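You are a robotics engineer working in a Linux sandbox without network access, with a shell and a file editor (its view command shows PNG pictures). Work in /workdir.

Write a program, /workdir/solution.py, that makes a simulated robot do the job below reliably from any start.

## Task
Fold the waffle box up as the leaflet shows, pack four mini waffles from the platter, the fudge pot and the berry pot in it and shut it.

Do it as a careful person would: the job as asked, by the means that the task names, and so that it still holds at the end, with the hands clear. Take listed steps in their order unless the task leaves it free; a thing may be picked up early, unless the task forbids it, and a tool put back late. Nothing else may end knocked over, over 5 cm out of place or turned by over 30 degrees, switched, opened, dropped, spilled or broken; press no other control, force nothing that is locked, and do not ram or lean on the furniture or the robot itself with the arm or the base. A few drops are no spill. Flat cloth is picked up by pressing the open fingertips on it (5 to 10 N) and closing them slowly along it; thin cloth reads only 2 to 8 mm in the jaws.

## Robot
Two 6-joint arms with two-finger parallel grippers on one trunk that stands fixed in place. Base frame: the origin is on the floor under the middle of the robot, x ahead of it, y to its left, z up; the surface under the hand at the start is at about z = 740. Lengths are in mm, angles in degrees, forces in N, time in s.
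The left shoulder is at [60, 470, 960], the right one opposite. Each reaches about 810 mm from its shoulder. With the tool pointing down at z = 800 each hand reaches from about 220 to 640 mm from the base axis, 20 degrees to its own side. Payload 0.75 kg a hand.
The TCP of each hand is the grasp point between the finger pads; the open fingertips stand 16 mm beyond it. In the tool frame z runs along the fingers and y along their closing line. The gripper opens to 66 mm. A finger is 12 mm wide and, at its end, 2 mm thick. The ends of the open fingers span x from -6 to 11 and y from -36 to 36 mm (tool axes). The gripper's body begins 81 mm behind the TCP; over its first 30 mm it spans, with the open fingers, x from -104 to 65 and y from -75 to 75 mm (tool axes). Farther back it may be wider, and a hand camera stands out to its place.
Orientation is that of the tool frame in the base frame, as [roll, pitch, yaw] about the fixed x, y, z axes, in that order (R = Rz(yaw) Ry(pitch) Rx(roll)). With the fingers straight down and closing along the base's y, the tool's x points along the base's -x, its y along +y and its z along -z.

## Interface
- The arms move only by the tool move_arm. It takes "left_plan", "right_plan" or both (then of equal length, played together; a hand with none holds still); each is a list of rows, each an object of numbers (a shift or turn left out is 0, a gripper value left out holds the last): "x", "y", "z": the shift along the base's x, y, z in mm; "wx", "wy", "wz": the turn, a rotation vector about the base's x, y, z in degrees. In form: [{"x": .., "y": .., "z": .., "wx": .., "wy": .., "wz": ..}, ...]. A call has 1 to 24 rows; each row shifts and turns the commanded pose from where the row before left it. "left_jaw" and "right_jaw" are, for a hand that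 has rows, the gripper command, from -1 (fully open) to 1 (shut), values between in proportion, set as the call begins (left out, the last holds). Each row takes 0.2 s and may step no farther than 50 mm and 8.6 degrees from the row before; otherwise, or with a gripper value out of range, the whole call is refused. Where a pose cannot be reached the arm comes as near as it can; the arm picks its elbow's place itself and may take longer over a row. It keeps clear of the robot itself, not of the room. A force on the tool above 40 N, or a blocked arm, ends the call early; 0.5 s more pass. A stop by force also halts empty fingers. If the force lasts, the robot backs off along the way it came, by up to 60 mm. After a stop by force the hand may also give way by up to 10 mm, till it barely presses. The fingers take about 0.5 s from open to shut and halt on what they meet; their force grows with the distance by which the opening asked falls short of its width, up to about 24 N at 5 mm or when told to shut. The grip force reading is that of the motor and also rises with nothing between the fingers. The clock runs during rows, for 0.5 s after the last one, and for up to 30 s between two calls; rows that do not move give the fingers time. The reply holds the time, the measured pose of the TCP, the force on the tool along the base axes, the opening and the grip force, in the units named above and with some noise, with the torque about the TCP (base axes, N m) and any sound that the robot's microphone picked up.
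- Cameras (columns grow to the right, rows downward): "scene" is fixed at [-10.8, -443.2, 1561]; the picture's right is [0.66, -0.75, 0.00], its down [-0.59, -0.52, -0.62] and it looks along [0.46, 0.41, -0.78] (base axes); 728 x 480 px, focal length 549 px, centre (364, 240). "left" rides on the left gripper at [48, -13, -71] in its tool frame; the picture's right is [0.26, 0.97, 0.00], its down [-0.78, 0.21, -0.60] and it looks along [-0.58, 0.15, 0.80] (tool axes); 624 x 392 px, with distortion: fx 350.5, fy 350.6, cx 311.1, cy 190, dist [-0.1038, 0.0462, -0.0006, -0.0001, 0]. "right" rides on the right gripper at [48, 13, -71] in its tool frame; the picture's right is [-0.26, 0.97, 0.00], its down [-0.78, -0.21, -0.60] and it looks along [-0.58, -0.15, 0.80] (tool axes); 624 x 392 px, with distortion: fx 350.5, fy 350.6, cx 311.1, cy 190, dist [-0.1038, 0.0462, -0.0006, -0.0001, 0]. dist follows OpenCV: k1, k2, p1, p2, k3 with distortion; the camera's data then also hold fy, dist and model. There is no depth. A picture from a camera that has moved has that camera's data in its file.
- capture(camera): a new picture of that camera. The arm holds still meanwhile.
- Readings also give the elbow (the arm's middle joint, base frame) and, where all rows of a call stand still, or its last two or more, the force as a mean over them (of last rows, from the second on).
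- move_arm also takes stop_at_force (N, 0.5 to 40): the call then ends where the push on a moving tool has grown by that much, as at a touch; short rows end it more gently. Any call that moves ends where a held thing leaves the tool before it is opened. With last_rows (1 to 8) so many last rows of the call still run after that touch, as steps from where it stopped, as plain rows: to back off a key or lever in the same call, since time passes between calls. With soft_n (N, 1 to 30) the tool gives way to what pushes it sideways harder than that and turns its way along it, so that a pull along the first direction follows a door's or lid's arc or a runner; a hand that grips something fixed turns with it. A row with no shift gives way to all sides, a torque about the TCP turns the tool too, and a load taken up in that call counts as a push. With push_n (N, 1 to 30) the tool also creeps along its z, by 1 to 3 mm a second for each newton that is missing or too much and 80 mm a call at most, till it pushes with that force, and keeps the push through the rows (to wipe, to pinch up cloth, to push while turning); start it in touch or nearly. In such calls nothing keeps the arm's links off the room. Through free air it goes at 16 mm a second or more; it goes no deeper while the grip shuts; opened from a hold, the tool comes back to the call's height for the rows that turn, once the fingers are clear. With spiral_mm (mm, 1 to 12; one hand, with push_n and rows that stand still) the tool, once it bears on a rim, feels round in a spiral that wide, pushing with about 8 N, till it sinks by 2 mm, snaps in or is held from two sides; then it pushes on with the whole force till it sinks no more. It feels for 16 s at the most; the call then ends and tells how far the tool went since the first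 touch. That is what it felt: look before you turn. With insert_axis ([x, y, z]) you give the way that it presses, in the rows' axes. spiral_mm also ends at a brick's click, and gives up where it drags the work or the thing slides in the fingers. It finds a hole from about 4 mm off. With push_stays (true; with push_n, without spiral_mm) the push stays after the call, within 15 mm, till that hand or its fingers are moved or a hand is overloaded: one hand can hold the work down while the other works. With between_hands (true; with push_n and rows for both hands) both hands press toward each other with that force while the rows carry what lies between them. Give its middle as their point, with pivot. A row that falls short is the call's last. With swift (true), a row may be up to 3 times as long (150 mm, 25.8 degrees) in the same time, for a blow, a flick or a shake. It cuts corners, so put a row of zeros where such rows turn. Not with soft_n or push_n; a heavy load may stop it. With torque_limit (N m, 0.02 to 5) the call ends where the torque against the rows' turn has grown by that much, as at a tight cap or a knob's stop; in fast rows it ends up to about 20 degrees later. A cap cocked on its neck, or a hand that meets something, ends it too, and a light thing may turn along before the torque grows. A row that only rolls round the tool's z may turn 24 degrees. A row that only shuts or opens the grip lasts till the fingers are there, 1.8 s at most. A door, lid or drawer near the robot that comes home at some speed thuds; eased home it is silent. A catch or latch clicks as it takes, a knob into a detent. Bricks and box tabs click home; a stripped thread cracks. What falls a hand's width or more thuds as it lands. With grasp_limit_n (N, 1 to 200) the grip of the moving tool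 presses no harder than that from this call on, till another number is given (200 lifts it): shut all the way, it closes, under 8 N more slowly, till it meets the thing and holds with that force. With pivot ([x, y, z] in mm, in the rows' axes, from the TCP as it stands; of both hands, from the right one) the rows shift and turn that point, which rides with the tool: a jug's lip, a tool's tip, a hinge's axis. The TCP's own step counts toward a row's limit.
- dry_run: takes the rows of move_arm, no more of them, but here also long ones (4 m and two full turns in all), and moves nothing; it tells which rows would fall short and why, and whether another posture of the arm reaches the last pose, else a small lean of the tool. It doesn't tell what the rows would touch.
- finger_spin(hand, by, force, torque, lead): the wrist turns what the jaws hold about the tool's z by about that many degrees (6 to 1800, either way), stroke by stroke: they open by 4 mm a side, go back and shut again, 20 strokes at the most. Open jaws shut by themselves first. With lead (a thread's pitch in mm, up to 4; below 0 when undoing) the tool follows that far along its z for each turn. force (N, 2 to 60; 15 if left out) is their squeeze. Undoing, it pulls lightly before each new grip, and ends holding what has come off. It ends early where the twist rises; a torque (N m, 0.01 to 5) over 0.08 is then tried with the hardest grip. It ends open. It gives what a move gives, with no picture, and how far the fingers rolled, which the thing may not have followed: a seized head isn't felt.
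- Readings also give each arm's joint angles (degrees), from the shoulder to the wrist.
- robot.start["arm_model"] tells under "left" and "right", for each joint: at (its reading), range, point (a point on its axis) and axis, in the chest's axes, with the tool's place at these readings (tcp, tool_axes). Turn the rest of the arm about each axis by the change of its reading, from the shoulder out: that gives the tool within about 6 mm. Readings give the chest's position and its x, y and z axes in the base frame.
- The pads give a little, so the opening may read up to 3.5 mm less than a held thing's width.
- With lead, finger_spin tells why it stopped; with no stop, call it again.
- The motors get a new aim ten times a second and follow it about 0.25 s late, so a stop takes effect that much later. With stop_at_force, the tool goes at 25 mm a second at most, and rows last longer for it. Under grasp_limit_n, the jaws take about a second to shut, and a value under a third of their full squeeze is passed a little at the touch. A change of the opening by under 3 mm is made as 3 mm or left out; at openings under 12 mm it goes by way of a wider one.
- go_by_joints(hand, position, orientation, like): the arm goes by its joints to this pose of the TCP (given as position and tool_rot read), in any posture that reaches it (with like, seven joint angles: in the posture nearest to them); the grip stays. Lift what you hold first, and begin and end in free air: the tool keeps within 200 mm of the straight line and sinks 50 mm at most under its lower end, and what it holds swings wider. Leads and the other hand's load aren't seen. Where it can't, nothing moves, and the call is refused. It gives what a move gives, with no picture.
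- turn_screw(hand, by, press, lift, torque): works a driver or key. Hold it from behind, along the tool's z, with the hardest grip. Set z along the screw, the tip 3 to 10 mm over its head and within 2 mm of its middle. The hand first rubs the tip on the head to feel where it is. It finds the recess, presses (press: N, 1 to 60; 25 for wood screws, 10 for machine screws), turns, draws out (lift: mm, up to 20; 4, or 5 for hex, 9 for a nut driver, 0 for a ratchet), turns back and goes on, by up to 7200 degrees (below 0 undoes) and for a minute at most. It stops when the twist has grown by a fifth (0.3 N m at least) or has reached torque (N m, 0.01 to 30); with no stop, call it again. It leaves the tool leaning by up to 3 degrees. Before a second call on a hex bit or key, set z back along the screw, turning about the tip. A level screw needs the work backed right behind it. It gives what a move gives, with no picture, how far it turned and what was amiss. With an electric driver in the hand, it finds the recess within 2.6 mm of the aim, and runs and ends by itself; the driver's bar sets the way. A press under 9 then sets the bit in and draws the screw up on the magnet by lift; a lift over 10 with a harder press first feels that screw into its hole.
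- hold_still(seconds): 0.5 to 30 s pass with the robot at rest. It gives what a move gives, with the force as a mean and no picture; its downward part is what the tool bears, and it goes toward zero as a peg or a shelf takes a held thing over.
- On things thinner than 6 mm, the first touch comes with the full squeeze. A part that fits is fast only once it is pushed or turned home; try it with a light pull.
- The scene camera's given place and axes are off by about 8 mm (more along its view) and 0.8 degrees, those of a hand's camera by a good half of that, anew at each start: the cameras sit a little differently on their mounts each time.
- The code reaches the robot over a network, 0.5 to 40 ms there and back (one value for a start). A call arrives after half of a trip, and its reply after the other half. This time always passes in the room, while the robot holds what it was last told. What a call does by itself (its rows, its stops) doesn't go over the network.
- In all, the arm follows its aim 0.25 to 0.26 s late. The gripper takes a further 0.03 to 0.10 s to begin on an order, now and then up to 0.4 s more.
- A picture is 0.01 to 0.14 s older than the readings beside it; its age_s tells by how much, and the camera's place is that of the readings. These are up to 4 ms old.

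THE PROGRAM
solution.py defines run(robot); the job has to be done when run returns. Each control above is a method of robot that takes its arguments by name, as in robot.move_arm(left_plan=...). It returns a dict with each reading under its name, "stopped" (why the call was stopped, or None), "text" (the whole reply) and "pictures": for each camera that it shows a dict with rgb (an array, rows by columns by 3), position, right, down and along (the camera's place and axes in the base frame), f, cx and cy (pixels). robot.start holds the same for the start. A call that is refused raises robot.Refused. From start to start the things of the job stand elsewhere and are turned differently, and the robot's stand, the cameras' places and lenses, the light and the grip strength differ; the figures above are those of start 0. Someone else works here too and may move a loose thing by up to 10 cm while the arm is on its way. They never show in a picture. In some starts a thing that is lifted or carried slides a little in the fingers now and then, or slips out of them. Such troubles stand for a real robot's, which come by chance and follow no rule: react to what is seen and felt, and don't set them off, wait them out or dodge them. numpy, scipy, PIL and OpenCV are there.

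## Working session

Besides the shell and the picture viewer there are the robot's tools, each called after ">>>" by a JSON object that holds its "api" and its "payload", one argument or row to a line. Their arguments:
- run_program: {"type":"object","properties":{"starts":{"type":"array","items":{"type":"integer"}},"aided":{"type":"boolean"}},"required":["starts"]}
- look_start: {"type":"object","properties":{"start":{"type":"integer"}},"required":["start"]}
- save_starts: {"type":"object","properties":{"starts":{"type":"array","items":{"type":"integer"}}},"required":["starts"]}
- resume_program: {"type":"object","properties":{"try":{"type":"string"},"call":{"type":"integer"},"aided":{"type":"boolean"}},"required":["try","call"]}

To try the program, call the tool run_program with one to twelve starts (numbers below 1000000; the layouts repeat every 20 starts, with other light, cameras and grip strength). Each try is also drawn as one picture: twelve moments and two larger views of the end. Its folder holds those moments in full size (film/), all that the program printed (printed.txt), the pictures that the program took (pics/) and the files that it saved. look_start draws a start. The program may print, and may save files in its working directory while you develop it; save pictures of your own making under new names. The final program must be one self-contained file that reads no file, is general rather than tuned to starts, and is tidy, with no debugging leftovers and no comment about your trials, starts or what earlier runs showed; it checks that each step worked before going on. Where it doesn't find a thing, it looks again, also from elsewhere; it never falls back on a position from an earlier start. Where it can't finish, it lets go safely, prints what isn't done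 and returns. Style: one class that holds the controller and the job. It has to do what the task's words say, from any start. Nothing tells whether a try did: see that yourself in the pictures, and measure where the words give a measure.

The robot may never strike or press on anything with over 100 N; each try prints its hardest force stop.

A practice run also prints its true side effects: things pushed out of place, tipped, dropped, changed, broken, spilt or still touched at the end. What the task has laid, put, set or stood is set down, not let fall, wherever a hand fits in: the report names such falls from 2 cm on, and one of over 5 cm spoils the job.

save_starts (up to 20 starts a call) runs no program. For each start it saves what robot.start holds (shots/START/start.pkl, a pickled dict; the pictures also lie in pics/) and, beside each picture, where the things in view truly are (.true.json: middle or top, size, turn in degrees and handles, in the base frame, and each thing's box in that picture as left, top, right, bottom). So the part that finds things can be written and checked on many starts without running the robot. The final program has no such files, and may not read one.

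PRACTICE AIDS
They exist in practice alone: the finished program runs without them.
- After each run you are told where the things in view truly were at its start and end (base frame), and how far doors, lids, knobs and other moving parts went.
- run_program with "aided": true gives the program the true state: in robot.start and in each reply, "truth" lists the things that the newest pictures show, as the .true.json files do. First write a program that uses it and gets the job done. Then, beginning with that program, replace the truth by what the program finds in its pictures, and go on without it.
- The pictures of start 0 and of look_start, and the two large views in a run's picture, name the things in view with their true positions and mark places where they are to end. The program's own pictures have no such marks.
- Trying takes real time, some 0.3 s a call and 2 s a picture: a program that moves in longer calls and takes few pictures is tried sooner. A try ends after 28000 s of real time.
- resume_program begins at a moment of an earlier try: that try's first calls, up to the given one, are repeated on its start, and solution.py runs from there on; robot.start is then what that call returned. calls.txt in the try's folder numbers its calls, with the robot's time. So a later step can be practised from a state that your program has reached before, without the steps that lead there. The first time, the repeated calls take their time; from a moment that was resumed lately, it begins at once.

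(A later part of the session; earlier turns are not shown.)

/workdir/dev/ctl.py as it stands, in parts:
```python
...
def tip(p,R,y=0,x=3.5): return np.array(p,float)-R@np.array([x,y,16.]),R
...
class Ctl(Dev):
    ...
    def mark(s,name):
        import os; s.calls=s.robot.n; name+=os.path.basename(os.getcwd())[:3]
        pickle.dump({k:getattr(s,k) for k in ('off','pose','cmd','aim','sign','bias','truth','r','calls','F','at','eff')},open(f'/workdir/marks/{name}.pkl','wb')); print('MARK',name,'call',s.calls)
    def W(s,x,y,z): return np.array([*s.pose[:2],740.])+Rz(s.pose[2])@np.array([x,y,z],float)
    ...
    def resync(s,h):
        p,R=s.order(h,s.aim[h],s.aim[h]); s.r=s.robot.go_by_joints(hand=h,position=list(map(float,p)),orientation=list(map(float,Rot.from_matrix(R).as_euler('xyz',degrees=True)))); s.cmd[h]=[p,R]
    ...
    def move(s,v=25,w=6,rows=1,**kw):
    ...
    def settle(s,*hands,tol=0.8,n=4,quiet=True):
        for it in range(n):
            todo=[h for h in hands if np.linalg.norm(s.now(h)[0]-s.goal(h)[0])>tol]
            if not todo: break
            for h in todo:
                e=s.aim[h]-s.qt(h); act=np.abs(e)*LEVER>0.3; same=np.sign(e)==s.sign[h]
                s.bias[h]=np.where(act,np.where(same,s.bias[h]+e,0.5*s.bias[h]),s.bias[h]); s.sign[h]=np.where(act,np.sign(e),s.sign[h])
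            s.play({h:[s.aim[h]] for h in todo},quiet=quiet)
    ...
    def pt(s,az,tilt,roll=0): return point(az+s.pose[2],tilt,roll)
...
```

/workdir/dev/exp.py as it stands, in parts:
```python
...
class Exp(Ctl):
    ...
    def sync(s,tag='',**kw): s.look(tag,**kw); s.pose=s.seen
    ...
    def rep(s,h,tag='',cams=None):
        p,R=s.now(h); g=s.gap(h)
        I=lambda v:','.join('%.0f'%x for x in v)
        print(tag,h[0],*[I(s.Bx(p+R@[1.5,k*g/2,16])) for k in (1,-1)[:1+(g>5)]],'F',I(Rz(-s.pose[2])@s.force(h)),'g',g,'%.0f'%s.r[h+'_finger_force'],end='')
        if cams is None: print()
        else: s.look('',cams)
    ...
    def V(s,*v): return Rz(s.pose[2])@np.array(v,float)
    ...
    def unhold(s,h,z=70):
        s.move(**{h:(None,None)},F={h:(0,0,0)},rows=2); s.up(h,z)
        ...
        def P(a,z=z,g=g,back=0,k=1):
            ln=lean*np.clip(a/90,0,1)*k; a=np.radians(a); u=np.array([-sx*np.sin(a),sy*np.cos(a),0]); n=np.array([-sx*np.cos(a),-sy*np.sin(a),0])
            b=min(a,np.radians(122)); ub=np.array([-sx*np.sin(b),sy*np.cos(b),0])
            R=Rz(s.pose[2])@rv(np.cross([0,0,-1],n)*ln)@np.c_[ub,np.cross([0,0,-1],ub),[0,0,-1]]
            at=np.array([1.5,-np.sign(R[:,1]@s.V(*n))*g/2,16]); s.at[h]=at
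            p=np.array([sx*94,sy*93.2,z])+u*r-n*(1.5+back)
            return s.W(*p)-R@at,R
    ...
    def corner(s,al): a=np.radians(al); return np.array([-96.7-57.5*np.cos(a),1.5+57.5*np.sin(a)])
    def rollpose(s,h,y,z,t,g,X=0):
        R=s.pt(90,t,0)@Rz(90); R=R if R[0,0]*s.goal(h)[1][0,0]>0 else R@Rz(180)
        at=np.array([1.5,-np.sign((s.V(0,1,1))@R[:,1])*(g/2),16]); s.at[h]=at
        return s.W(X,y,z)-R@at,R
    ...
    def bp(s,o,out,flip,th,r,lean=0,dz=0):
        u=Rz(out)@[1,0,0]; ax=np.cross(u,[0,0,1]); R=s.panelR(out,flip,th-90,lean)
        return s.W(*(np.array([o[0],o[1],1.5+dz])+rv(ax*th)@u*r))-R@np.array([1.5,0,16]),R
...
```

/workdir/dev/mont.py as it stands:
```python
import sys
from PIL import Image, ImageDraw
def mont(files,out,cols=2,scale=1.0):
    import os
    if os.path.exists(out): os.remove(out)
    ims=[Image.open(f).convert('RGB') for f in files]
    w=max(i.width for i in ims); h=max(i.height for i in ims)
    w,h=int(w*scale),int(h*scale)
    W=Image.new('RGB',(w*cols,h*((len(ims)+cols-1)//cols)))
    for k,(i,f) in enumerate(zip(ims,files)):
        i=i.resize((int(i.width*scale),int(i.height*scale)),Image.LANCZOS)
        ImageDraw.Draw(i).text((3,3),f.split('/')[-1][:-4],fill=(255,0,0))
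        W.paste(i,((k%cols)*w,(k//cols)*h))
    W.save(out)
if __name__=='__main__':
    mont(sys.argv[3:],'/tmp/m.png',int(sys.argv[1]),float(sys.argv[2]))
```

```bash
cd /workdir; cat dev/fit.py dev/boxmodel.py dev/cam.py dev/reach.py; cat dev/t2.py dev/t3.py; ls start0/pics shots/3 shots/3/pics
```

```text
import numpy as np, cv2, pickle
from lib import *
from cam import project
from scipy.ndimage import map_coordinates
HALF=[(0,-202.6),(32,-202.6),(34,-205.6),(66,-205.6),(68,-202.6),(86,-202.6),(88.8,-154.4),None,(95.4,-152.4),(130.3,-152.4),(140.6,-132.5),(140.6,-93.2),None,(142.5,-93.2),(142.5,93.2),None,(140.6,93.2),(140.6,132.5),(130.3,152.4),(95.4,152.4),None,(97.7,157.8),(107.7,165),(116.3,175.4),(130,201.7),(130,307.2),(87.3,323.7),None,(82.3,331),(70.4,374),(0,374)]
def outline(half=HALF,step=4):
    P=[];N=[];I=[]
    for i,(a,b) in enumerate(zip(half,half[1:])):
        if a is None or b is None: continue
        a=np.array(a,float); b=np.array(b,float); L=np.linalg.norm(b-a)
        if L<6: continue
        n=max(1,int((L-3)/step)); t=(b-a)/L
        for k in range(n):
            f=(1.5+(L-3)*(k+.5)/n)/L
            p=a+(b-a)*f
            for m in (1,-1):
                P.append((m*p[0],p[1],0)); N.append((m*t[1],-t[0],0)); I.append((i,f))
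    return np.array(P),np.array(N),np.array(I)
def maps(rgb):
    f=cv2.GaussianBlur(rgb.astype(np.float32),(0,0),0.7); s=f.sum(2)+1
    c=(f[...,0]-f[...,1])/s; v=s/3
    bright=v>70
    green=bright&(c<-0.04); card=bright&((f[...,0]-f[...,2])/s>0.07)&(c>0)
    cg=np.median(c[green]) if green.sum()>50 else -0.1; cc=np.median(c[card]) if card.sum()>50 else 0.05
    return (c-cg)/(cc-cg), v/np.median(v[card|green])
def search(M,uv,nn,reach):
    k,v=M; t=np.arange(-reach-3,reach+3.01,0.5 if reach<8 else 1.); st=t[1]-t[0]; m=int(3/st)
    Q=uv[:,None,:]+t[None,:,None]*nn[:,None,:]
    ok=(Q[...,0]>=1)&(Q[...,0]<k.shape[1]-2)&(Q[...,1]>=1)&(Q[...,1]<k.shape[0]-2)
    Qf=Q.astype(np.float32)
    K=cv2.remap(k,Qf[...,0],Qf[...,1],cv2.INTER_LINEAR); V=cv2.remap(v,Qf[...,0],Qf[...,1],cv2.INTER_LINEAR)
    i=np.arange(m,len(t)-m-1)
    a,b=K[:,i-m],K[:,i+1+m]
    good=(K[:,i]>=0.5)&(K[:,i+1]<0.5)&(a>0.75)&(a<1.7)&(b<0.35)&ok[:,i-m]&ok[:,i+1+m]&(V[:,i-m]>0.55)&(V[:,i+1+m]>0.5)
    pos=t[i]+st*(K[:,i]-0.5)/np.where(good,K[:,i]-K[:,i+1],1)
    j=np.argmin(np.where(good,np.abs(pos),1e9),1); r=np.arange(len(uv))
    return pos[r,j],good[r,j]
def moved(c,x):
    Q=rv(x[3:]); d=dict(c); d['position']=c['position']+x[:3]
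    for k in ('right','down','along'): d[k]=Q@c[k]
    return d
def observe(c,M,P,N,reach):
    P=P.copy(); P[:,2]=np.where(((c['position']-P)*N).sum(1)>0,740,743)
    d=P-c['position']; z=d@c['along']; vis=(z>20)&(np.hypot(d@c['right'],d@c['down'])<1.25*z)
    idx=np.nonzero(vis)[0]; P=P[idx]; N=N[idx]; T=np.cross([0,0,1.],N)
    uv=project(c,P); t=project(c,P+T)-uv; t/=np.linalg.norm(t,axis=1)[:,None]; nn=np.c_[t[:,1],-t[:,0]]
    nn*=np.sign(((project(c,P+N)-uv)*nn).sum(1))[:,None]
    off,ok=search(M,uv,nn,reach)
    return P[ok],(uv+off[:,None]*nn)[ok],nn[ok],idx[ok]
def fitcam(c,P,N,sig=(15,15,15,4,4,4)):
    M=maps(c['rgb']); x=np.zeros(6); sig=np.array(sig,float)
    for reach in (45,35,25,15,8,5,3,3):
        p,uv,nn,idx=observe(moved(c,x),M,P,N,reach)
        f=lambda x:((project(moved(c,x),p)-uv)*nn).sum(1)
        for it in range(3):
            r=f(x); J=np.stack([(f(x+e*1e-2)-r)/1e-2 for e in np.eye(6)],1)
            s=max(0.5,reach/5); w=1/(1+(r/s)**2)/s**2/4
            H=J.T@(J*w[:,None])+np.diag(1/sig**2); x=x-np.linalg.solve(H,J.T@(w*r)+x/sig**2)
    r=f(x)
    return x,np.linalg.inv(H),r,(p,uv,nn,idx)
import numpy as np
from scipy.spatial.transform import Rotation as Rot
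# panel: parent, hinge point (flat, mid-plane), hinge axis, polygon (flat)
def mirror(poly): return [(-x,y) for x,y in poly][::-1]
side=[(91.7,-93.2),(143.2,-93.2),(143.2,93.2),(91.7,93.2)]
fear=[(95.4,-93.2),(95.4,-152.5),(131,-152.5),(141,-133),(141,-93.2)]
bear=[(x,-y) for x,y in fear][::-1]
wing=[(87.3,154),(97,158),(107,165),(116,175),(130.4,201),(130.4,308),(87.3,323)]
PANELS={
 'floor':(None,None,None,[(-91.7,-96.7),(91.7,-96.7),(91.7,96.7),(-91.7,96.7)]),
 'right side':('floor',(91.7,0),(0,-1),side),
 'left side':('floor',(-91.7,0),(0,1),mirror(side)),
 'right front ear':('right side',(118,-93.2),(-1,0),fear),
 'left front ear':('left side',(-118,-93.2),(-1,0),mirror(fear)),
 'right back ear':('right side',(118,93.2),(1,0),bear),
 'left back ear':('left side',(-118,93.2),(1,0),mirror(bear)),
 'front wall':('floor',(0,-96.7),(-1,0),[(-93,-96.7),(-93,-147.6),(93,-147.6),(93,-96.7)]),
 'wall top':('front wall',(0,-147.6),(-1,0),[(-89,-147.6),(-89,-154.4),(89,-154.4),(89,-147.6)]),
 'inner wall':('wall top',(0,-154.4),(-1,0),[(-89,-154.4),(-86.3,-204.5),(-68,-204.5),(-66,-207.5),(-34,-207.5),(-32,-204.5),(32,-204.5),(34,-207.5),(66,-207.5),(68,-204.5),(86.3,-204.5),(89,-154.4)]),
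 'back wall':('floor',(0,96.7),(1,0),[(-91.5,96.7),(91.5,96.7),(91.5,147.8),(-91.5,147.8)]),
 'lid':('back wall',(0,147.8),(1,0),[(-87.3,147.8),(87.3,147.8),(87.3,330.6),(-87.3,330.6)]),
 'lid flap':('lid',(0,330.6),(1,0),[(-83,330.6),(83,330.6),(71,374),(-71,374)]),
 'right lid wing':('lid',(87.3,240),(0,-1),wing),
 'left lid wing':('lid',(-87.3,240),(0,1),mirror(wing)),
}
def frames(ctr,yaw,ang={},R0=None):
    T={}
    for n,(par,hp,ax,poly) in PANELS.items():
        if par is None:
            T[n]=(Rot.from_euler('z',yaw,degrees=True).as_matrix() if R0 is None else R0,np.array([ctr[0],ctr[1],741.5 if len(ctr)<3 else ctr[2]]))
        else:
            R,t=T[par]; h=np.array([*hp,0.]); Q=Rot.from_rotvec(np.radians(ang.get(n,0))*np.array([*ax,0.])).as_matrix()
            T[n]=(R@Q,t+R@(h-Q@h))
    return T
def polys(ctr,yaw,ang={},dz=1.5):
    T=frames(ctr,yaw,ang)
    return {n:np.array([[x,y,dz] for x,y in PANELS[n][3]])@T[n][0].T+T[n][1] for n in T}
def draw(c,ps,project,col=(255,0,0),im=None):
    import cv2
    im=c['rgb'].copy() if im is None else im
    for n,P in ps.items():
        Q=np.concatenate([np.linspace(P[i],P[(i+1)%len(P)],12) for i in range(len(P))])
        d=Q-c['position']; z=d@c['along']; ok=(z>20)&(np.hypot(d@c['right'],d@c['down'])<1.3*z)
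        uv=project(c,Q)
        for i in range(len(Q)-1):
            if ok[i] and ok[i+1]: cv2.line(im,tuple(np.round(uv[i]*16).astype(int)),tuple(np.round(uv[i+1]*16).astype(int)),col,1,cv2.LINE_AA,4)
    return im
import numpy as np, json, cv2
from PIL import Image
def load(path):
    d=json.load(open(path[:-4]+'.json'))
    for k in ('position','right','down','along','dist'):
        if k in d: d[k]=np.array(d[k],float)
    d['rgb']=np.array(Image.open(path).convert('RGB'))
    return d
def project(c,P):
    P=np.asarray(P,float)-c['position']
    z=P@c['along']; x=P@c['right']/z; y=P@c['down']/z
    if 'dist' in c:
        k1,k2,p1,p2,k3=c['dist']; r2=x*x+y*y; g=1+k1*r2+k2*r2*r2+k3*r2**3
        x,y=x*g+2*p1*x*y+p2*(r2+2*x*x), y*g+p1*(r2+2*y*y)+2*p2*x*y
    return np.stack([c['cx']+c['f']*x,c['cy']+c.get('fy',c['f'])*y],-1)
def rectify(c,ctr,yaw,z,xr,yr,s):
    # rows: box x descending ; cols: box y descending
    xs=np.arange(xr[1],xr[0],-1/s); ys=np.arange(yr[1],yr[0],-1/s)
    X,Y=np.meshgrid(xs,ys,indexing='ij'); a=np.radians(yaw)
    P=np.stack([ctr[0]+X*np.cos(a)-Y*np.sin(a),ctr[1]+X*np.sin(a)+Y*np.cos(a),np.full_like(X,z)],-1)
    uv=project(c,P).astype(np.float32)
    return cv2.remap(c['rgb'],uv[...,0],uv[...,1],cv2.INTER_CUBIC)
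def rays(c,uv):
    uv=np.atleast_2d(np.array(uv,float))
    K=np.array([[c['f'],0,c['cx']],[0,c.get('fy',c['f']),c['cy']],[0,0,1]])
    n=cv2.undistortPoints(uv[:,None,:],K,np.array(c.get('dist',np.zeros(5)),float))[:,0]
    return n[:,:1]*c['right']+n[:,1:]*c['down']+c['along']
def plane_view(c,o,ex,ey,xr,yr,s):
    X,Y=np.meshgrid(np.arange(xr[0],xr[1],1/s),np.arange(yr[1],yr[0],-1/s))
    uv=project(c,o+X[...,None]*ex+Y[...,None]*ey).astype(np.float32)
    im=cv2.remap(c['rgb'],uv[...,0],uv[...,1],cv2.INTER_CUBIC)
    im=(255*(im/255.)**0.55).astype(np.uint8)
    for x in range(int(np.ceil(xr[0]/10))*10,xr[1],10):
        r=int((x-xr[0])*s); im[:,r]=im[:,r]*0.6+np.array([100,0,0]); cv2.putText(im,str(x),(r,12),0,0.35,(255,0,0))
    for y in range(int(np.ceil(yr[0]/10))*10+10,yr[1],10):
        r=int((yr[1]-y)*s); im[r]=im[r]*0.6+np.array([100,0,0]); cv2.putText(im,str(y),(0,r),0,0.35,(255,0,0))
    return im
import sys,json,glob; sys.path.insert(0,'/workdir/dev')
from exp import *
class G(Exp):
    def __init__(s,pose): s.pose=pose
def slack(h,p,R):
    q=ik(h,p,R); return margin(q)
L=[]
for S in range(20):
    t=[x for x in json.load(open(f'/workdir/shots/{S}/pics/000_scene.true.json')) if x['name']=='waffle box'] if 0 else None
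    r=pickle.load(open(f'/workdir/shots/{S}/start.pkl','rb'))
    f=glob.glob(f'/workdir/shots/{S}/**/*scene*.true.json',recursive=True)[0]; j=json.load(open(f)); j=j if isinstance(j,list) else j[[k for k in j if isinstance(j[k],list)][0]]
    b=[x for x in j if x['name']=='waffle box'][0]; L.append((b['centre'][0],b['centre'][1],b['yaw']))
if __name__=='__main__':
  for S,pose in enumerate(L):
    g=G(pose); out=[]
    for h,y,flip in (('left',40,True),('left',75,True),('right',-40,False),('right',-75,False)):
        out.append([int(slack(h,*g.pinchpose(h,(-91.7,y),180,9,3,a,60,flip))) for a in (0,25,38)])
    print(S,pose,out)
import sys; sys.path.insert(0,'/workdir/dev')
from fit import *
from scipy.optimize import least_squares
np.set_printoptions(precision=2)
out=pickle.load(open('/tmp/fits.pkl','rb'))
def chain(h,q):
    g=SG[h]; S=np.array([60,-470*g,960.]); A=Rz(g*q[0]); e=S+A@Ry(q[1])@np.array([60,0,300.])
    F=A@Ry(q[1]+q[2]); w=e+F[:,2]*300; G=F@Rz(g*q[3]); R=G@Ry(q[4])@Rz(g*q[5])
    pts=[S,S,e,w,w,w]; ax=[g*np.array([0,0,1.]),A[:,1],A[:,1],g*F[:,2],G[:,1],g*R[:,2]]
    return pts,ax,w+R[:,2]*199.7,R
def grav(h,q):
    pts,ax,p,R=chain(h,q); S,e,w=pts[0],pts[2],pts[3]
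    ms=[(0.8,S+(e-S)*0.7,1),(0.32,e+(w-e)*0.35,2),(0.41,e+(w-e)*0.85,3),(0.12,w+R[:,2]*45,4),(0.7,w+R@[-12,0,85],5)]
    return np.array([sum(np.cross(c-pts[j],[0,0,-9.81e-3*m])@ax[j] for m,c,k in ms if k>=j) for j in range(6)])
for run in out:
  L=pickle.load(open(f'/workdir/runs/{run}/log.pkl','rb'))
  for h in HANDS:
    data=[]; prev=None
    for k,n,x,C,e,ob in out[run]:
        if n!=h: continue
        c,r=L[k][1],L[k][2]; q=np.delete(np.array(r[h+'_joint angles']),2); p=np.array(r[h+'_position']); R=R_of(r[h+'_tool_rot'])
        q=ik(h,p,R,q); dirn=np.zeros(6) if prev is None else np.sign(q-prev); prev=q
        pts,ax,_,_=chain(h,q); cp=c['position']
        J=np.array([np.r_[np.cross(np.radians(a),cp-o),a] for o,a in zip(pts,ax)]).T
        M=np.zeros((6,6)); M[:3,:3]=R; M[3:,3:]=R
        Wd=np.eye(6); Wd[:3,3:]=np.array([np.cross(np.radians(a),cp-[470,55,740]) for a in np.eye(3)]).T
        data.append((x,C,J,M,Wd,grav(h,q),dirn,q))
    def fit(feat,names,prior):
        A=[];b=[]
        for D_ in data:
            Lw=np.linalg.cholesky(np.linalg.inv(D_[1]+np.diag([.3,.3,.3,.03,.03,.03])**2)).T; A.append(Lw@feat(*D_[2:])); b.append(Lw@D_[0])
        th=np.linalg.lstsq(np.vstack(A+[np.diag(1/np.array(prior))]),np.r_[np.concatenate(b),np.zeros(len(prior))],rcond=None)[0]
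        res=np.array([D_[0]-feat(*D_[2:])@th for D_ in data])
        print(run,h,names,'rms',np.sqrt((res**2).mean(0))); return th,res
    base=[3]*6+[4]*3+[.6]*3+[1,1,.1,.01,.01,.5]
    fit(lambda J,M,W,g,d,q:np.c_[J,M,W],'offs',base)
    th,res=fit(lambda J,M,W,g,d,q:np.c_[J,M,W,J*g],'flex',base+[2]*6); print('   ',th[:6],th[6:12],th[12:18],th[18:])
    th,res=fit(lambda J,M,W,g,d,q:np.c_[J,M,W,J*g,J*np.sign(g),J*d],'flex+lash+dir',base+[2]*6+[1]*12); print('   ',th[:6],th[6:12],th[18:24],'\n   ',th[24:30],th[30:])
import sys; sys.path.insert(0,'/workdir/dev')
from fit import *
exec(open('/workdir/dev/t2.py').read().split('for run in out:')[0].split("from scipy.optimize import least_squares")[1])
from scipy import sparse
P0,N0,I=outline(); nseg=len(HALF)
rows=[];rhs=[]; runs=list(out)
# params: per run 3 (blank) + per arm 12 ; flex 6 ; bias 1 ; segs 2*nseg
NP=2*(3+24)+6+1+2*nseg; blocks=[]
for ri,run in enumerate(runs):
  L=pickle.load(open(f'/workdir/runs/{run}/log.pkl','rb')); yaw=(-14,1)[ri]
  for k,h,x,C,e,(p,uv,nn,idx) in out[run]:
    if h=='scene': continue
    c,r=L[k][1],L[k][2]; q=np.delete(np.array(r[h+'_joint angles']),2); pp=np.array(r[h+'_position']); R=R_of(r[h+'_tool_rot']); q=ik(h,pp,R,q)
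    blocks.append((ri,h,c,q,pp,R,grav(h,q),p,uv,nn,idx,N0[idx]@Rz(yaw).T))
def camera(b,th):
    ri,h,c,q,pp,R,g=b[:7]; o=ri*27+3+12*(h=='right'); t=th[o:o+12]
    p1,R1=fk(h,q+t[:6]+th[54:60]*g); p0,R0=fk(h,q); p1=p1+pp-p0
    d=dict(c); d['position']=p1+R1@(R.T@(c['position']-pp)+t[6:9]); Q=R1@rv(t[9:])@R.T
    for k in ('right','down','along'): d[k]=Q@c[k]
    return d
def res(b,th):
    ri=b[0]; p,uv,nn,idx,N=b[7:]; i=I[idx,0].astype(int); f=I[idx,1]
    p=p+N*(th[61+2*i]*(1-f)+th[62+2*i]*f)[:,None]; w=th[ri*27:ri*27+3]
    p=(p-[475,56,0])@Rz(w[2]).T+[475+w[0],56+w[1],0]
    return ((project(camera(b,th),p)-uv)*nn).sum(1)+th[60]
prior=np.r_[([.3,.3,.3]+([3]*6+[4]*3+[.6]*3)*2)*2,[.01,.01,.1,1,1,.01],1,[2]*(2*nseg)]
th=np.zeros(NP)
for it in range(6):
    H=np.diag(1/prior**2); g=th/prior**2; E=[]
    for b in blocks:
        r=res(b,th); E.append(r); o=b[0]*27; cols=list(range(o,o+3))+list(range(o+3+12*(b[1]=='right'),o+15+12*(b[1]=='right')))+list(range(54,61))+[61+2*i+j for i in set(I[b[10],0].astype(int)) for j in (0,1)]
        J=np.zeros((len(r),NP))
        for cc in cols:
            t=th.copy(); t[cc]+=1e-2; J[:,cc]=(res(b,t)-r)/1e-2
        s=[20,5,1,.5,.3,.3][it]; w=1/(1+(r/s)**2)/s**2/4; H+=J.T@(J*w[:,None]); g+=J.T@(w*r)
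    th-=np.linalg.solve(H,g); print(it,np.median(np.abs(np.concatenate(E))))
for ri in (0,1): print(th[ri*27:ri*27+3],'\n',th[ri*27+3:ri*27+15],'\n',th[ri*27+15:ri*27+27])
print('flex',th[54:60],'bias',th[60])
for i in sorted(set(I[:,0].astype(int))): print(HALF[i],HALF[i+1],th[61+2*i:63+2*i])
pickle.dump(th,open('/tmp/th.pkl','wb'))
shots/3:
pics
start.pkl

shots/3/pics:
000_left.json
000_left.png
000_left.true.json
000_right.json
000_right.png
000_right.true.json
000_scene.json
000_scene.png
000_scene.true.json

start0/pics:
000_left.json
000_left.png
000_right.json
000_right.png
000_scene.json
000_scene.png
```

View /workdir/start0/pics/000_scene.png

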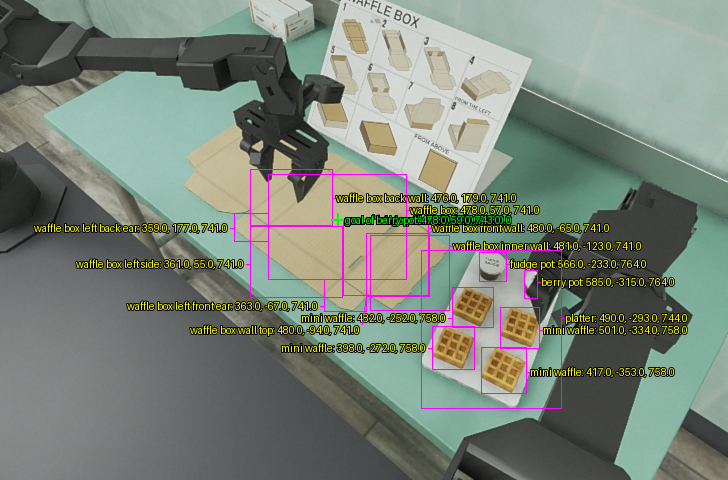

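```bash
cd /workdir; for r in 053 054 055 056; do echo == $r; cat runs/${r}_start3/printed.txt | cut -c1-190; done
```

```text
== 053
in sq0 r 0,-149,4 1,-203,2 F -3,-6,21 g 53.9 10
in tilt0 r 0,-149,5 1,-196,29 F -2,-7,24 g 52.8 10   (355.0,50.3,-8.8|0) in=17 top=15 Ffe=87 Nfe=87 Fbe=-10 F=87
  in back0 (356.0,53.5,-8.6|0) in=4 Ffe=87 Nfe=87 F=87 Fbe=-10
in sq1 r 0,-149,4 0,-203,2 F -3,-7,24 g 53.9 12
in tilt1 r 1,-150,6 1,-189,37 F -3,-5,23 g 50.2 6   (355.0,51.3,-8.8|0) in=38 top=11 Nfe=87 Fbe=-10 F=87 Nbe=-8
  in back1 (356.6,54.8,-8.2|0) in=19 Ffe=87 Nfe=87 F=87 N=86
in sq2 r 0,-151,4 0,-200,2 F -2,-3,21 g 48.7 8
in tilt2 r 1,-150,5 1,-186,34 F -3,-7,22 g 45.8 0   (356.0,51.8,-8.2|0) in=56 top=9 Nfe=87 F=87 Fbe=-10 N=86
  in back2 (357.0,58.4,-8.4|0) in=30 Ffe=87 Nfe=87 F=87 N=86
   (357.0,58.4,-8.4|0) in=30 Ffe=87 Nfe=87 F=87 N=86
MARK p053 call 227
in under r 10,-163,15 10,-197,5 F -2,-2,2 g 36.0 0   (357.4,54.4,-8.2|0) in=31 Ffe=87 Nfe=87 F=87 N=86
in wedge r 12,-167,21 F -1,1,11 g 2.6 26   (356.5,50.9,-7.9|0) in=62 top=5 Ffe=87 Nfe=87 F=87 Fbe=-10
in shut r=29 r 10,-160,31 F -2,-4,0 g 2.0 27   (356.6,55.2,-8.2|1) in=58 top=9 fw=6 Ffe=87 Nfe=87 F=87 N=86
carried r 12,-151,32 F 3,5,-2 g 2.0 26   (351.6,11.0,-0.6|1) in=71 top=11 fw=7 Ffe=87 Nfe=87 Fbe=-10 Nbe=-8
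MARK c053 call 245
bent r 9,-134,20 F -3,-7,4 g 2.0 26   (349.8,13.2,-1.2|0) in=122 fw=3 top=10 Ffe=87 Nfe=87 Fbe=-10 Nbe=-8 F=87
  held (357.6,48.4,-2.9|0) in=72 top=2 fw=11 Ffe=87 N=86 Nbe=-8 F=87 Nfe=87
MARK d053 call 257
carried r 9,-127,65 F -2,-4,-5 g 2.0 26   (357.4,48.4,-3.0|1) in=64 top=2 fw=46 Ffe=87 Nfe=87 N=86 Nbe=-8 F=87
  rest (356.8,48.8,-3.0|0) in=69 fw=25 Ffe=87 N=86 Nbe=-8 F=87
  WARN right [ 41.  27. 115.  72.  28. -19.] [ -1.   3.   2.  17.  -1. -18.]
  WARN right [ 40.  31. 116.  88.  30. -36.] [ -1.   3.   2.  16.   2. -17.]
86 r -0,-56,93 0,-103,46 F -2,-7,2 g 66.1 0   (356.8,48.8,-3.0|0) in=69 fw=80 Ffe=88 Nfe=88 N=86 Nbe=-8 F=87 Fbe=-9
MARK h053 call 275
== 054
58 r 1,-59,88 1,-101,47 F -2,-5,3 g 58.3 0   (356.8,48.8,-3.0|0) in=69 fw=83 N=86 Nbe=-8 F=87 Fbe=-9
51 r 1,-64,81 1,-102,47 F -2,-5,2 g 51.3 0   (356.8,48.8,-3.0|0) in=70 fw=82 N=86 Nbe=-8 F=87 Fbe=-9
46 r 1,-63,76 1,-100,47 F -1,-5,2 g 46.7 0   (356.8,48.8,-3.0|0) in=74 fw=85 N=86 Nbe=-8 F=86 Fbe=-9
43 r 1,-60,59 1,-100,41 F -2,-4,2 g 43.5 0   (356.6,48.9,-3.1|0) in=96 top=4 N=86 Nbe=-8 F=86 Fbe=-9
38 r 1,-61,43 1,-99,36 F -3,-3,3 g 38.6 0   (356.6,48.9,-3.1|0) in=115 top=6 N=86 Nbe=-8 F=86 Fbe=-9
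31 r 0,-66,35 0,-97,33 F -2,-2,4 g 31.0 1   (356.6,48.9,-3.1|0) in=128 top=8 N=86 Nbe=-8 F=86 Fbe=-9
24 r -0,-69,34 0,-95,33 F -3,-5,7 g 25.8 7   (356.6,48.9,-3.1|0) in=131 top=10 N=86 Nbe=-8 F=87 Fbe=-9
17 r -0,-75,33 0,-95,33 F 1,3,6 g 20.6 14   (356.6,48.9,-3.1|0) top=21 in=129 N=87 Nbe=-8 F=87 Fbe=-9
0 r -0,-78,33 0,-95,33 F 4,9,3 g 17.4 18   (356.6,48.9,-3.1|0) top=28 in=128 N=87 Nbe=-8 F=87 Fbe=-9
MARK i054 call 302
== 055
wait r -0,-85,33 -0,-95,33 F -0,0,3 g 10.4 18   (356.8,48.8,-3.0|0) top=49 in=124 fw=90 N=88 Nbe=-8 F=88 Fbe=-9
(22, 6) r 0,-87,32 0,-95,32 F -2,-3,20 g 8.1 23   (356.8,48.8,-3.0|0) top=58 in=121 fw=90 N=88 Nbe=-8 F=88 Fbe=-9
(22, 12) r 0,-87,32 0,-95,32 F -3,-4,24 g 8.1 22   (356.8,48.8,-3.0|0) top=59 in=120 fw=90 N=88 Nbe=-8 F=88 Fbe=-9
(18, 16) r 0,-87,31 0,-95,31 F -4,-7,32 g 8.4 23   (356.8,48.8,-3.0|0) top=60 in=120 fw=90 N=88 Nbe=-8 F=88 Fbe=-9
(14, 18) r 1,-86,28 1,-95,28 F -4,-7,33 g 8.4 23   (357.0,49.0,-3.0|0) in=119 top=60 fw=90 N=88 Nbe=-8 F=88 Fbe=-9
(10, 18) r 1,-87,24 1,-95,24 F -4,-6,33 g 8.4 23   (357.0,49.0,-3.0|0) in=119 fw=90 top=61 N=88 Nbe=-8 F=88 Fbe=-9
MARK j055 call 321
== 056
[-1.   0.1 -0. ]
every row is in reach
55 -65 -90 37 ['ok', 'ok', 'ok', 'ok']
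55 -65 -65 37 ['ok', 'ok', 'ok', 'ok']
55 -65 -115 37 ['ok', 'x', 'ok', [('4', 'other arm', '40.0')]]
70 -75 -90 37 ['ok', 'ok', 'ok', 'ok']
70 -75 -65 37 ['ok', 'ok', 'ok', 'ok']
70 -75 -115 37 ['ok', 'x', 'ok', [('4', 'other arm', '46.0')]]
-55 65 -90 37 ['ok', 'ok', 'ok', 'ok']
-55 65 -65 37 ['ok', [('4', 'other arm', '53.0')], 'ok', 'ok']
-55 65 -115 37 ['ok', 'x', 'ok', 'ok']
0 -80 -90 37 [[('4', 'other arm', '93.0')], [('4', 'other arm', '88.0')], 'ok', [('4', 'other arm', '81.0')]]
0 -80 -65 37 [[('4', 'other arm', '100.0')], 'ok', 'x', [('4', 'other arm', '77.0')]]
0 -80 -115 37 [[('4', 'other arm', '93.0')], 'x', [('4', 'other arm', '62.0')], [('4', 'other arm', '90.0')]]
```

```bash
cd /workdir; cat > solution.py <<'E'
import sys; sys.path.insert(0,'/workdir/dev')
from exp import *
def run(robot):
    d=Exp(robot,'/workdir/marks/d053.pkl'); cams=['right','scene']; r=29
    h='right'; X=10; o,out,flip=(X,-154.4),-90,True; ln=12
    def Kc(al,t,r=r): y,z=d.corner(al); return d.bp((X,y),out,flip,90+t,r,ln,z-1.5)
    d.move(right=[Kc(a,min(a*.8-5,24)) for a in np.linspace(0,44,7)],v=8)
    d.robot.hold_still(seconds=15)
    d.move(right=[Kc(a,a*.5) for a in (36,30,22)],v=8); d.move(right=Kc(22,11),right_jaw=1-30/33,rows=3); d.move(right=Kc(22,11,80),right_jaw=-1); d.sync('rest',cams=cams)
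    A=lambda *a:d.rollpose(h,*a,X=55)
    def O(al,r): a=np.radians(al); return -96.7-r*np.cos(a)-1.5*np.sin(a),1.5+r*np.sin(a)-1.5*np.cos(a)
    d.move(right=A(-170,70,30,66)); d.move(right=A(-165,12,42,66)); d.move(right=A(-145,9,45,66),v=8)
    for al in (30,50,70,86):
        a=np.radians(al); d.move(right=A(*O(al,45),45,66),F={h:d.V(0,np.sin(a),np.cos(a))*2.5},v=6)
    d.rep(h,al,cams); d.mark('h')
    for y,z,t,g in ((-101,45,44,58),(-101,45,42,51),(-100,44,38,46),(-99,42,24,43),(-99,36,10,38),(-99,30,2,31),(-99,25,0,24),(-99,22,0,17)):
        d.move(right=A(y,z,t,g),right_jaw=1-g/33,rows=2,w=4)
    d.move(right=A(-98,22,0,9),right_jaw=1,rows=15,F={h:(0,0,-8)}); d.rep(h,'shut',cams)
    d.move(right=A(-98,22,0,9),right_jaw=1,grasp_limit_n=7,rows=3); d.rep(h,'light',cams); d.mark('j')
    d.unhold('left',70); R=d.pt(-90,37,180)
    d.move(left=tip(d.W(-58,30,80),R),left_jaw=1); d.move(left=tip(d.W(-58,-70,72),R))
    at=np.array([-6,0,16.]); d.at['left']=at; P=lambda z:(d.W(-58,-92.5,z)-R@at,R)
    d.move(left=P(63)); d.settle('left'); d.move(left=P(57),v=3); d.rep('left','touch',cams); d.mark('k')
    for z,f in ((56,6),(55,12),(54,18),(53,24)):
        d.move(left=P(z),F={'left':(0,0,-f)},rows=3); d.rep('left',f,cams)
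    d.mark('l')
E
```

```text
(no output)
```

>>> {"api": "resume_program", "payload": {
  "try": "053_start3",
  "call": 257,
  "aided": true
}}

```text
start 3: the program ran to its end; ended at 582 s after 55 calls; force stops 0; side effects: wx box front is still touched; wx box roll is still touched; wx box inner is still touched; picture: runs/059_start3/film.png
truly, at the start (base frame, mm): waffle box middle [473.0, 55.0, 741.0], turned -14.0 degrees; mini waffle middle [399.0, -221.0, 758.0], turned -96.0 degrees; waffle box inside top [473.0, 56.0, 743.0], turned -14.0 degrees; mini waffle middle [387.0, -305.0, 758.0], turned -101.0 degrees; mini waffle middle [472.0, -317.0, 758.0], turned -95.0 degrees; mini waffle middle [484.0, -234.0, 758.0], turned -100.0 degrees; fudge pot middle [569.0, -246.0, 764.0], turned -89.0 degrees; berry pot middle [557.0, -329.0, 764.0], turned -109.0 degrees; waffle box left side middle [359.0, 84.0, 741.0], turned to 0.0 degrees (shut 90.0, open 0.0); waffle box left front ear middle [329.0, -35.0, 741.0], turned to -0.0 degrees (shut 90.0, open 0.0); platter middle [477.0, -275.0, 744.0], turned -98.0 degrees; waffle box front wall middle [442.0, -64.0, 741.0], turned to -0.0 degrees (shut 90.0, open 0.0); waffle box wall top middle [435.0, -92.0, 741.0], turned to -0.0 degrees (shut 90.0, open 0.0); waffle box inner wall middle [428.0, -119.0, 741.0], turned to 0.0 degrees (shut 90.0, open 0.0); waffle box left back ear middle [389.0, 202.0, 741.0], turned to 0.0 degrees (shut 90.0, open 0.0); waffle box back wall middle [503.0, 173.0, 741.0], turned to -0.0 degrees (shut 90.0, open 0.0)
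truly, at the end (base frame, mm): waffle box middle [360.0, 49.0, 741.0], turned -4.0 degrees; mini waffle middle [399.0, -221.0, 758.0], turned -96.0 degrees; waffle box inside top [360.0, 51.0, 743.0], turned -4.0 degrees; mini waffle middle [387.0, -305.0, 758.0], turned -101.0 degrees; mini waffle middle [472.0, -317.0, 758.0], turned -95.0 degrees; mini waffle middle [484.0, -234.0, 758.0], turned -100.0 degrees; fudge pot middle [569.0, -246.0, 764.0], turned -89.0 degrees; berry pot middle [557.0, -329.0, 764.0], turned -109.0 degrees; waffle box inner wall middle [354.0, -41.0, 771.0], turned to 119.1 degrees (shut 90.0, open 0.0); waffle box front wall middle [354.0, -47.0, 767.0], turned to 90.5 degrees (shut 90.0, open 0.0); waffle box wall top middle [354.0, -43.0, 794.0], turned to 60.4 degrees (shut 90.0, open 0.0); waffle box right side middle [453.0, 43.0, 767.0], turned to 88.0 degrees (shut 90.0, open 0.0); waffle box left side middle [268.0, 56.0, 767.0], turned to 88.0 degrees (shut 90.0, open 0.0); waffle box left back ear middle [272.0, 177.0, 767.0], turned to -7.6 degrees (shut 90.0, open 0.0); waffle box right back ear middle [465.0, 164.0, 767.0], turned to -9.4 degrees (shut 90.0, open 0.0); waffle box back wall middle [368.0, 171.0, 742.0], turned to -0.0 degrees (shut 90.0, open 0.0)
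truly, parts that move: waffle box left side turns from 90 (shut) to 0 (open) degrees: 0 at the start, 0 to 88 on the way, 88 at the end; waffle box left front ear turns from 90 (shut) to 0 (open) degrees: -0 at the start, -0 to 87.3 on the way, 86.6 at the end; waffle box front wall turns from 90 (shut) to 0 (open) degrees: -0 at the start, -0.2 to 90.5 on the way, 90.5 at the end; waffle box wall top turns from 90 (shut) to 0 (open) degrees: -0 at the start, -0 to 60.4 on the way, 60.4 at the end; waffle box inner wall turns from 90 (shut) to 0 (open) degrees: 0 at the start, 0 to 130.3 on the way, 119.1 at the end; waffle box left back ear turns from 90 (shut) to 0 (open) degrees: 0 at the start, -7.7 to 0 on the way, -7.6 at the end; waffle box back wall turns from 90 (shut) to 0 (open) degrees: -0 at the start, -0.1 to 1.9 on the way, -0 at the end; waffle box right back ear turns from 90 (shut) to 0 (open) degrees: -9.6 at the start, -9.6 to -9.4 on the way, -9.4 at the end
  rest (356.8,48.8,-3.0|0) in=68 fw=25 Ffe=87 N=86 Nbe=-8 F=87
86 r 56,-57,93 55,-103,46 F -4,-5,2 g 66.1 0   (356.8,48.8,-3.0|0) Ffe=88 in=68 fw=80 N=86 Nbe=-8 F=87 Fbe=-9
MARK h059 call 273
  NOTE stopped in row 2 (right hand) the held thing left the tool; the commanded pose is now the measured one
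shut r 58,-80,34 59,-93,34 F 2,3,14 g 13.3 26   (358.8,49.8,-2.4|0) top=38 in=127 fw=90 F=88 N=87 Nbe=-8 Fbe=-9
light r 58,-81,31 58,-94,31 F 0,1,12 g 12.5 7   (358.8,49.8,-2.4|0) top=46 in=124 fw=90 F=88 N=88 Nbe=-8 Fbe=-9
MARK j059 call 288
touch l -51,-107,78 F -0,-1,1 g 0.0 20   (358.6,48.6,-2.9|0) in=119 fw=90 top=60 F=88 N=88 Fbe=-9 Nbe=-8
MARK k059 call 300
6 l -52,-103,71 F -1,1,1 g 0.0 20   (358.6,48.6,-2.9|0) in=119 fw=90 top=60 F=88 N=88 Fbe=-9 Nbe=-8
12 l -54,-99,62 F -0,1,1 g 0.0 20   (358.6,48.6,-2.9|0) in=119 fw=90 top=60 F=88 N=88 Nbe=-8 Fbe=-9
18 l -60,-99,56 F 0,-3,5 g 0.0 20   (360.2,49.2,-3.8|0) in=119 fw=90 top=60 F=88 N=88 Nbe=-8 Fbe=-9
24 l -60,-99,56 F -1,-1,13 g 0.0 20   (360.2,49.2,-3.8|0) in=119 fw=90 top=60 F=88 N=88 Nbe=-8 Fbe=-9
MARK l059 call 312
```

```bash
cd /workdir; cat > solution.py <<'E'
import sys; sys.path.insert(0,'/workdir/dev')
from exp import *
def run(robot):
    d=Exp(robot,'/workdir/marks/k059.pkl'); cams=['right','scene']; h='right'; d.pose=d.seen if hasattr(d,'seen') else (358.6,48.6,-2.9)
    R=d.pt(-90,37,180)
    at=np.array([-6,0,16.]); d.at['left']=at; P=lambda z:(d.W(-58,-92.5,z)-R@at,R)
    d.aim['left']=d.eff['left']=ik('left',*P(75),d.aim['left']); d.bias['left']*=0; d.resync('left'); d.rep('left','synced')
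    d.move(left=P(63)); d.settle('left'); d.move(left=P(57),v=3); d.rep('left','touch',cams); d.mark('k')
    for z,f in ((56,6),(55,12),(54,18),(53,24),(52,28)):
        d.move(left=P(z),F={'left':(0,0,-f)},rows=3); d.rep('left',f,cams); print(d.r['text'][-200:])
    d.mark('l')
E
```

```text
(no output)
```

>>> {"api": "resume_program", "payload": {
  "try": "059_start3",
  "call": 300,
  "aided": true
}}

```text
start 3: the program ran to its end; ended at 589 s after 24 calls; force stops 0; side effects: wx box front is still touched; wx box roll is still touched; wx box inner is still touched; picture: runs/060_start3/film.png
truly, at the start (base frame, mm): waffle box middle [473.0, 55.0, 741.0], turned -14.0 degrees; mini waffle middle [399.0, -221.0, 758.0], turned -96.0 degrees; waffle box inside top [473.0, 56.0, 743.0], turned -14.0 degrees; mini waffle middle [387.0, -305.0, 758.0], turned -101.0 degrees; mini waffle middle [472.0, -317.0, 758.0], turned -95.0 degrees; mini waffle middle [484.0, -234.0, 758.0], turned -100.0 degrees; fudge pot middle [569.0, -246.0, 764.0], turned -89.0 degrees; berry pot middle [557.0, -329.0, 764.0], turned -109.0 degrees; waffle box left side middle [359.0, 84.0, 741.0], turned to 0.0 degrees (shut 90.0, open 0.0); waffle box left front ear middle [329.0, -35.0, 741.0], turned to -0.0 degrees (shut 90.0, open 0.0); platter middle [477.0, -275.0, 744.0], turned -98.0 degrees; waffle box front wall middle [442.0, -64.0, 741.0], turned to -0.0 degrees (shut 90.0, open 0.0); waffle box wall top middle [435.0, -92.0, 741.0], turned to -0.0 degrees (shut 90.0, open 0.0); waffle box inner wall middle [428.0, -119.0, 741.0], turned to 0.0 degrees (shut 90.0, open 0.0); waffle box left back ear middle [389.0, 202.0, 741.0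], turned to 0.0 degrees (shut 90.0, open 0.0); waffle box back wall middle [503.0, 173.0, 741.0], turned to -0.0 degrees (shut 90.0, open 0.0)
truly, at the end (base frame, mm): waffle box middle [361.0, 50.0, 742.0], turned -4.0 degrees; mini waffle middle [399.0, -221.0, 758.0], turned -96.0 degrees; waffle box inside top [361.0, 51.0, 743.0], turned -4.0 degrees; mini waffle middle [387.0, -305.0, 758.0], turned -101.0 degrees; mini waffle middle [472.0, -317.0, 758.0], turned -95.0 degrees; mini waffle middle [484.0, -234.0, 758.0], turned -100.0 degrees; fudge pot middle [569.0, -246.0, 764.0], turned -89.0 degrees; berry pot middle [557.0, -329.0, 764.0], turned -109.0 degrees; waffle box inner wall middle [354.0, -41.0, 771.0], turned to 119.0 degrees (shut 90.0, open 0.0); waffle box front wall middle [354.0, -47.0, 767.0], turned to 90.5 degrees (shut 90.0, open 0.0); waffle box wall top middle [354.0, -43.0, 794.0], turned to 60.5 degrees (shut 90.0, open 0.0); waffle box right side middle [453.0, 43.0, 768.0], turned to 88.0 degrees (shut 90.0, open 0.0); waffle box left side middle [269.0, 56.0, 767.0], turned to 88.0 degrees (shut 90.0, open 0.0); waffle box left back ear middle [273.0, 178.0, 768.0], turned to -7.6 degrees (shut 90.0, open 0.0); waffle box right back ear middle [466.0, 164.0, 768.0], turned to -9.4 degrees (shut 90.0, open 0.0); waffle box back wall middle [369.0, 172.0, 742.0], turned to -0.4 degrees (shut 90.0, open 0.0)
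truly, parts that move: waffle box left side turns from 90 (shut) to 0 (open) degrees: 0 at the start, 0 to 88 on the way, 88 at the end; waffle box left front ear turns from 90 (shut) to 0 (open) degrees: -0 at the start, -0 to 90 on the way, 90 at the end; waffle box front wall turns from 90 (shut) to 0 (open) degrees: -0 at the start, -0 to 90.5 on the way, 90.5 at the end; waffle box wall top turns from 90 (shut) to 0 (open) degrees: -0 at the start, -0 to 60.5 on the way, 60.5 at the end; waffle box inner wall turns from 90 (shut) to 0 (open) degrees: 0 at the start, 0 to 130.3 on the way, 119 at the end; waffle box left back ear turns from 90 (shut) to 0 (open) degrees: 0 at the start, -7.6 to 0 on the way, -7.6 at the end; waffle box back wall turns from 90 (shut) to 0 (open) degrees: -0 at the start, -0.6 to 0.7 on the way, -0.4 at the end; waffle box right front ear turns from 90 (shut) to 0 (open) degrees: 86.9 at the start, 86.8 to 90 on the way, 90 at the end
synced l -58,-98,71 F 1,-1,-1 g 0.0 20
touch l -56,-96,60 F -2,2,3 g 0.0 20   (358.6,48.6,-2.9|0) in=119 fw=90 top=60 F=88 N=88 Nbe=-8 Fbe=-9
MARK k060 call 309
6 l -60,-98,59 F -0,-3,7 g 0.0 20   (358.8,48.6,-2.9|0) in=119 fw=90 top=60 F=88 N=88 Nbe=-8 Fbe=-9
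t_elbow: [230.0, -256.1, 1098.2]
left joints allow a turn about the tool's z of: [90.0, -70.0]
chest position: [-0.0, 0.1, 960.1]
chest axes: [[1.0, 0.0, 0.0001], [0.0, 1.0, 0.0], [-0.0001, 0.0, 1.0]]
12 l -61,-98,56 F -0,-5,13 g 0.0 20   (360.4,49.6,-4.0|0) in=119 fw=90 top=60 F=88 N=88 Nbe=-8 Fbe=-9
_elbow: [230.0, -256.1, 1098.2]
left joints allow a turn about the tool's z of: [100.0, -70.0]
chest position: [-0.0, 0.1, 960.1]
chest axes: [[1.0, 0.0, 0.0002], [0.0, 1.0, 0.0], [-0.0002, 0.0, 1.0]]
18 l -61,-98,56 F -2,-2,20 g 0.0 20   (360.6,49.6,-4.1|0) in=119 fw=90 top=60 F=88 N=88 Nbe=-8 Fbe=-9
_elbow: [230.0, -256.1, 1098.2]
left joints allow a turn about the tool's z of: [110.0, -70.0]
chest position: [-0.1, 0.1, 960.1]
chest axes: [[1.0, 0.0, 0.0003], [0.0, 1.0, 0.0], [-0.0003, 0.0, 1.0]]
24 l -62,-99,56 F -0,-2,26 g 0.0 20   (360.6,49.6,-4.1|0) in=119 fw=90 top=60 F=88 N=88 Nbe=-8 Fbe=-9
 [230.0, -256.1, 1098.2]
left joints allow a turn about the tool's z of: [280.0, -70.0]
chest position: [-0.2, 0.2, 960.1]
chest axes: [[1.0, 0.0, 0.0004], [0.0, 1.0, -0.0001], [-0.0004, 0.0001, 1.0]]
28 l -62,-99,56 F -1,-2,31 g 0.0 20   (360.6,49.6,-4.1|0) in=119 fw=90 top=60 F=88 N=88 Nbe=-8 Fbe=-9
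 [230.0, -256.1, 1098.2]
left joints allow a turn about the tool's z of: [280.0, -70.0]
chest position: [-0.2, 0.1, 960.1]
chest axes: [[1.0, 0.0, 0.0004], [0.0, 1.0, -0.0001], [-0.0004, 0.0001, 1.0]]
MARK l060 call 324
```

```bash
cd /workdir; ls runs/060_start3/pics runs/060_start3/film | head -50; python3 dev/mont.py 2 1.3 $(ls runs/060_start3/pics/*right.png | sed -n '1p;6p') $(ls runs/060_start3/pics/*scene.png | sed -n '1p;6p')
```

```text
runs/060_start3/film:
00_520s.png
01_548s.png
02_577s.png
03_577s.png
04_583s.png
05_584s.png
06_584s.png
07_585s.png
08_586s.png
09_588s.png
10_589s.png
11_589s.png

runs/060_start3/pics:
345_scene.json
345_scene.png
353_right.json
353_right.png
354_scene.json
354_scene.png
356_right.json
356_right.png
357_scene.json
357_scene.png
359_right.json
359_right.png
360_scene.json
360_scene.png
362_right.json
362_right.png
363_scene.json
363_scene.png
365_right.json
365_right.png
366_scene.json
366_scene.png
368_right.json
368_right.png
369_scene.json
369_scene.png
```

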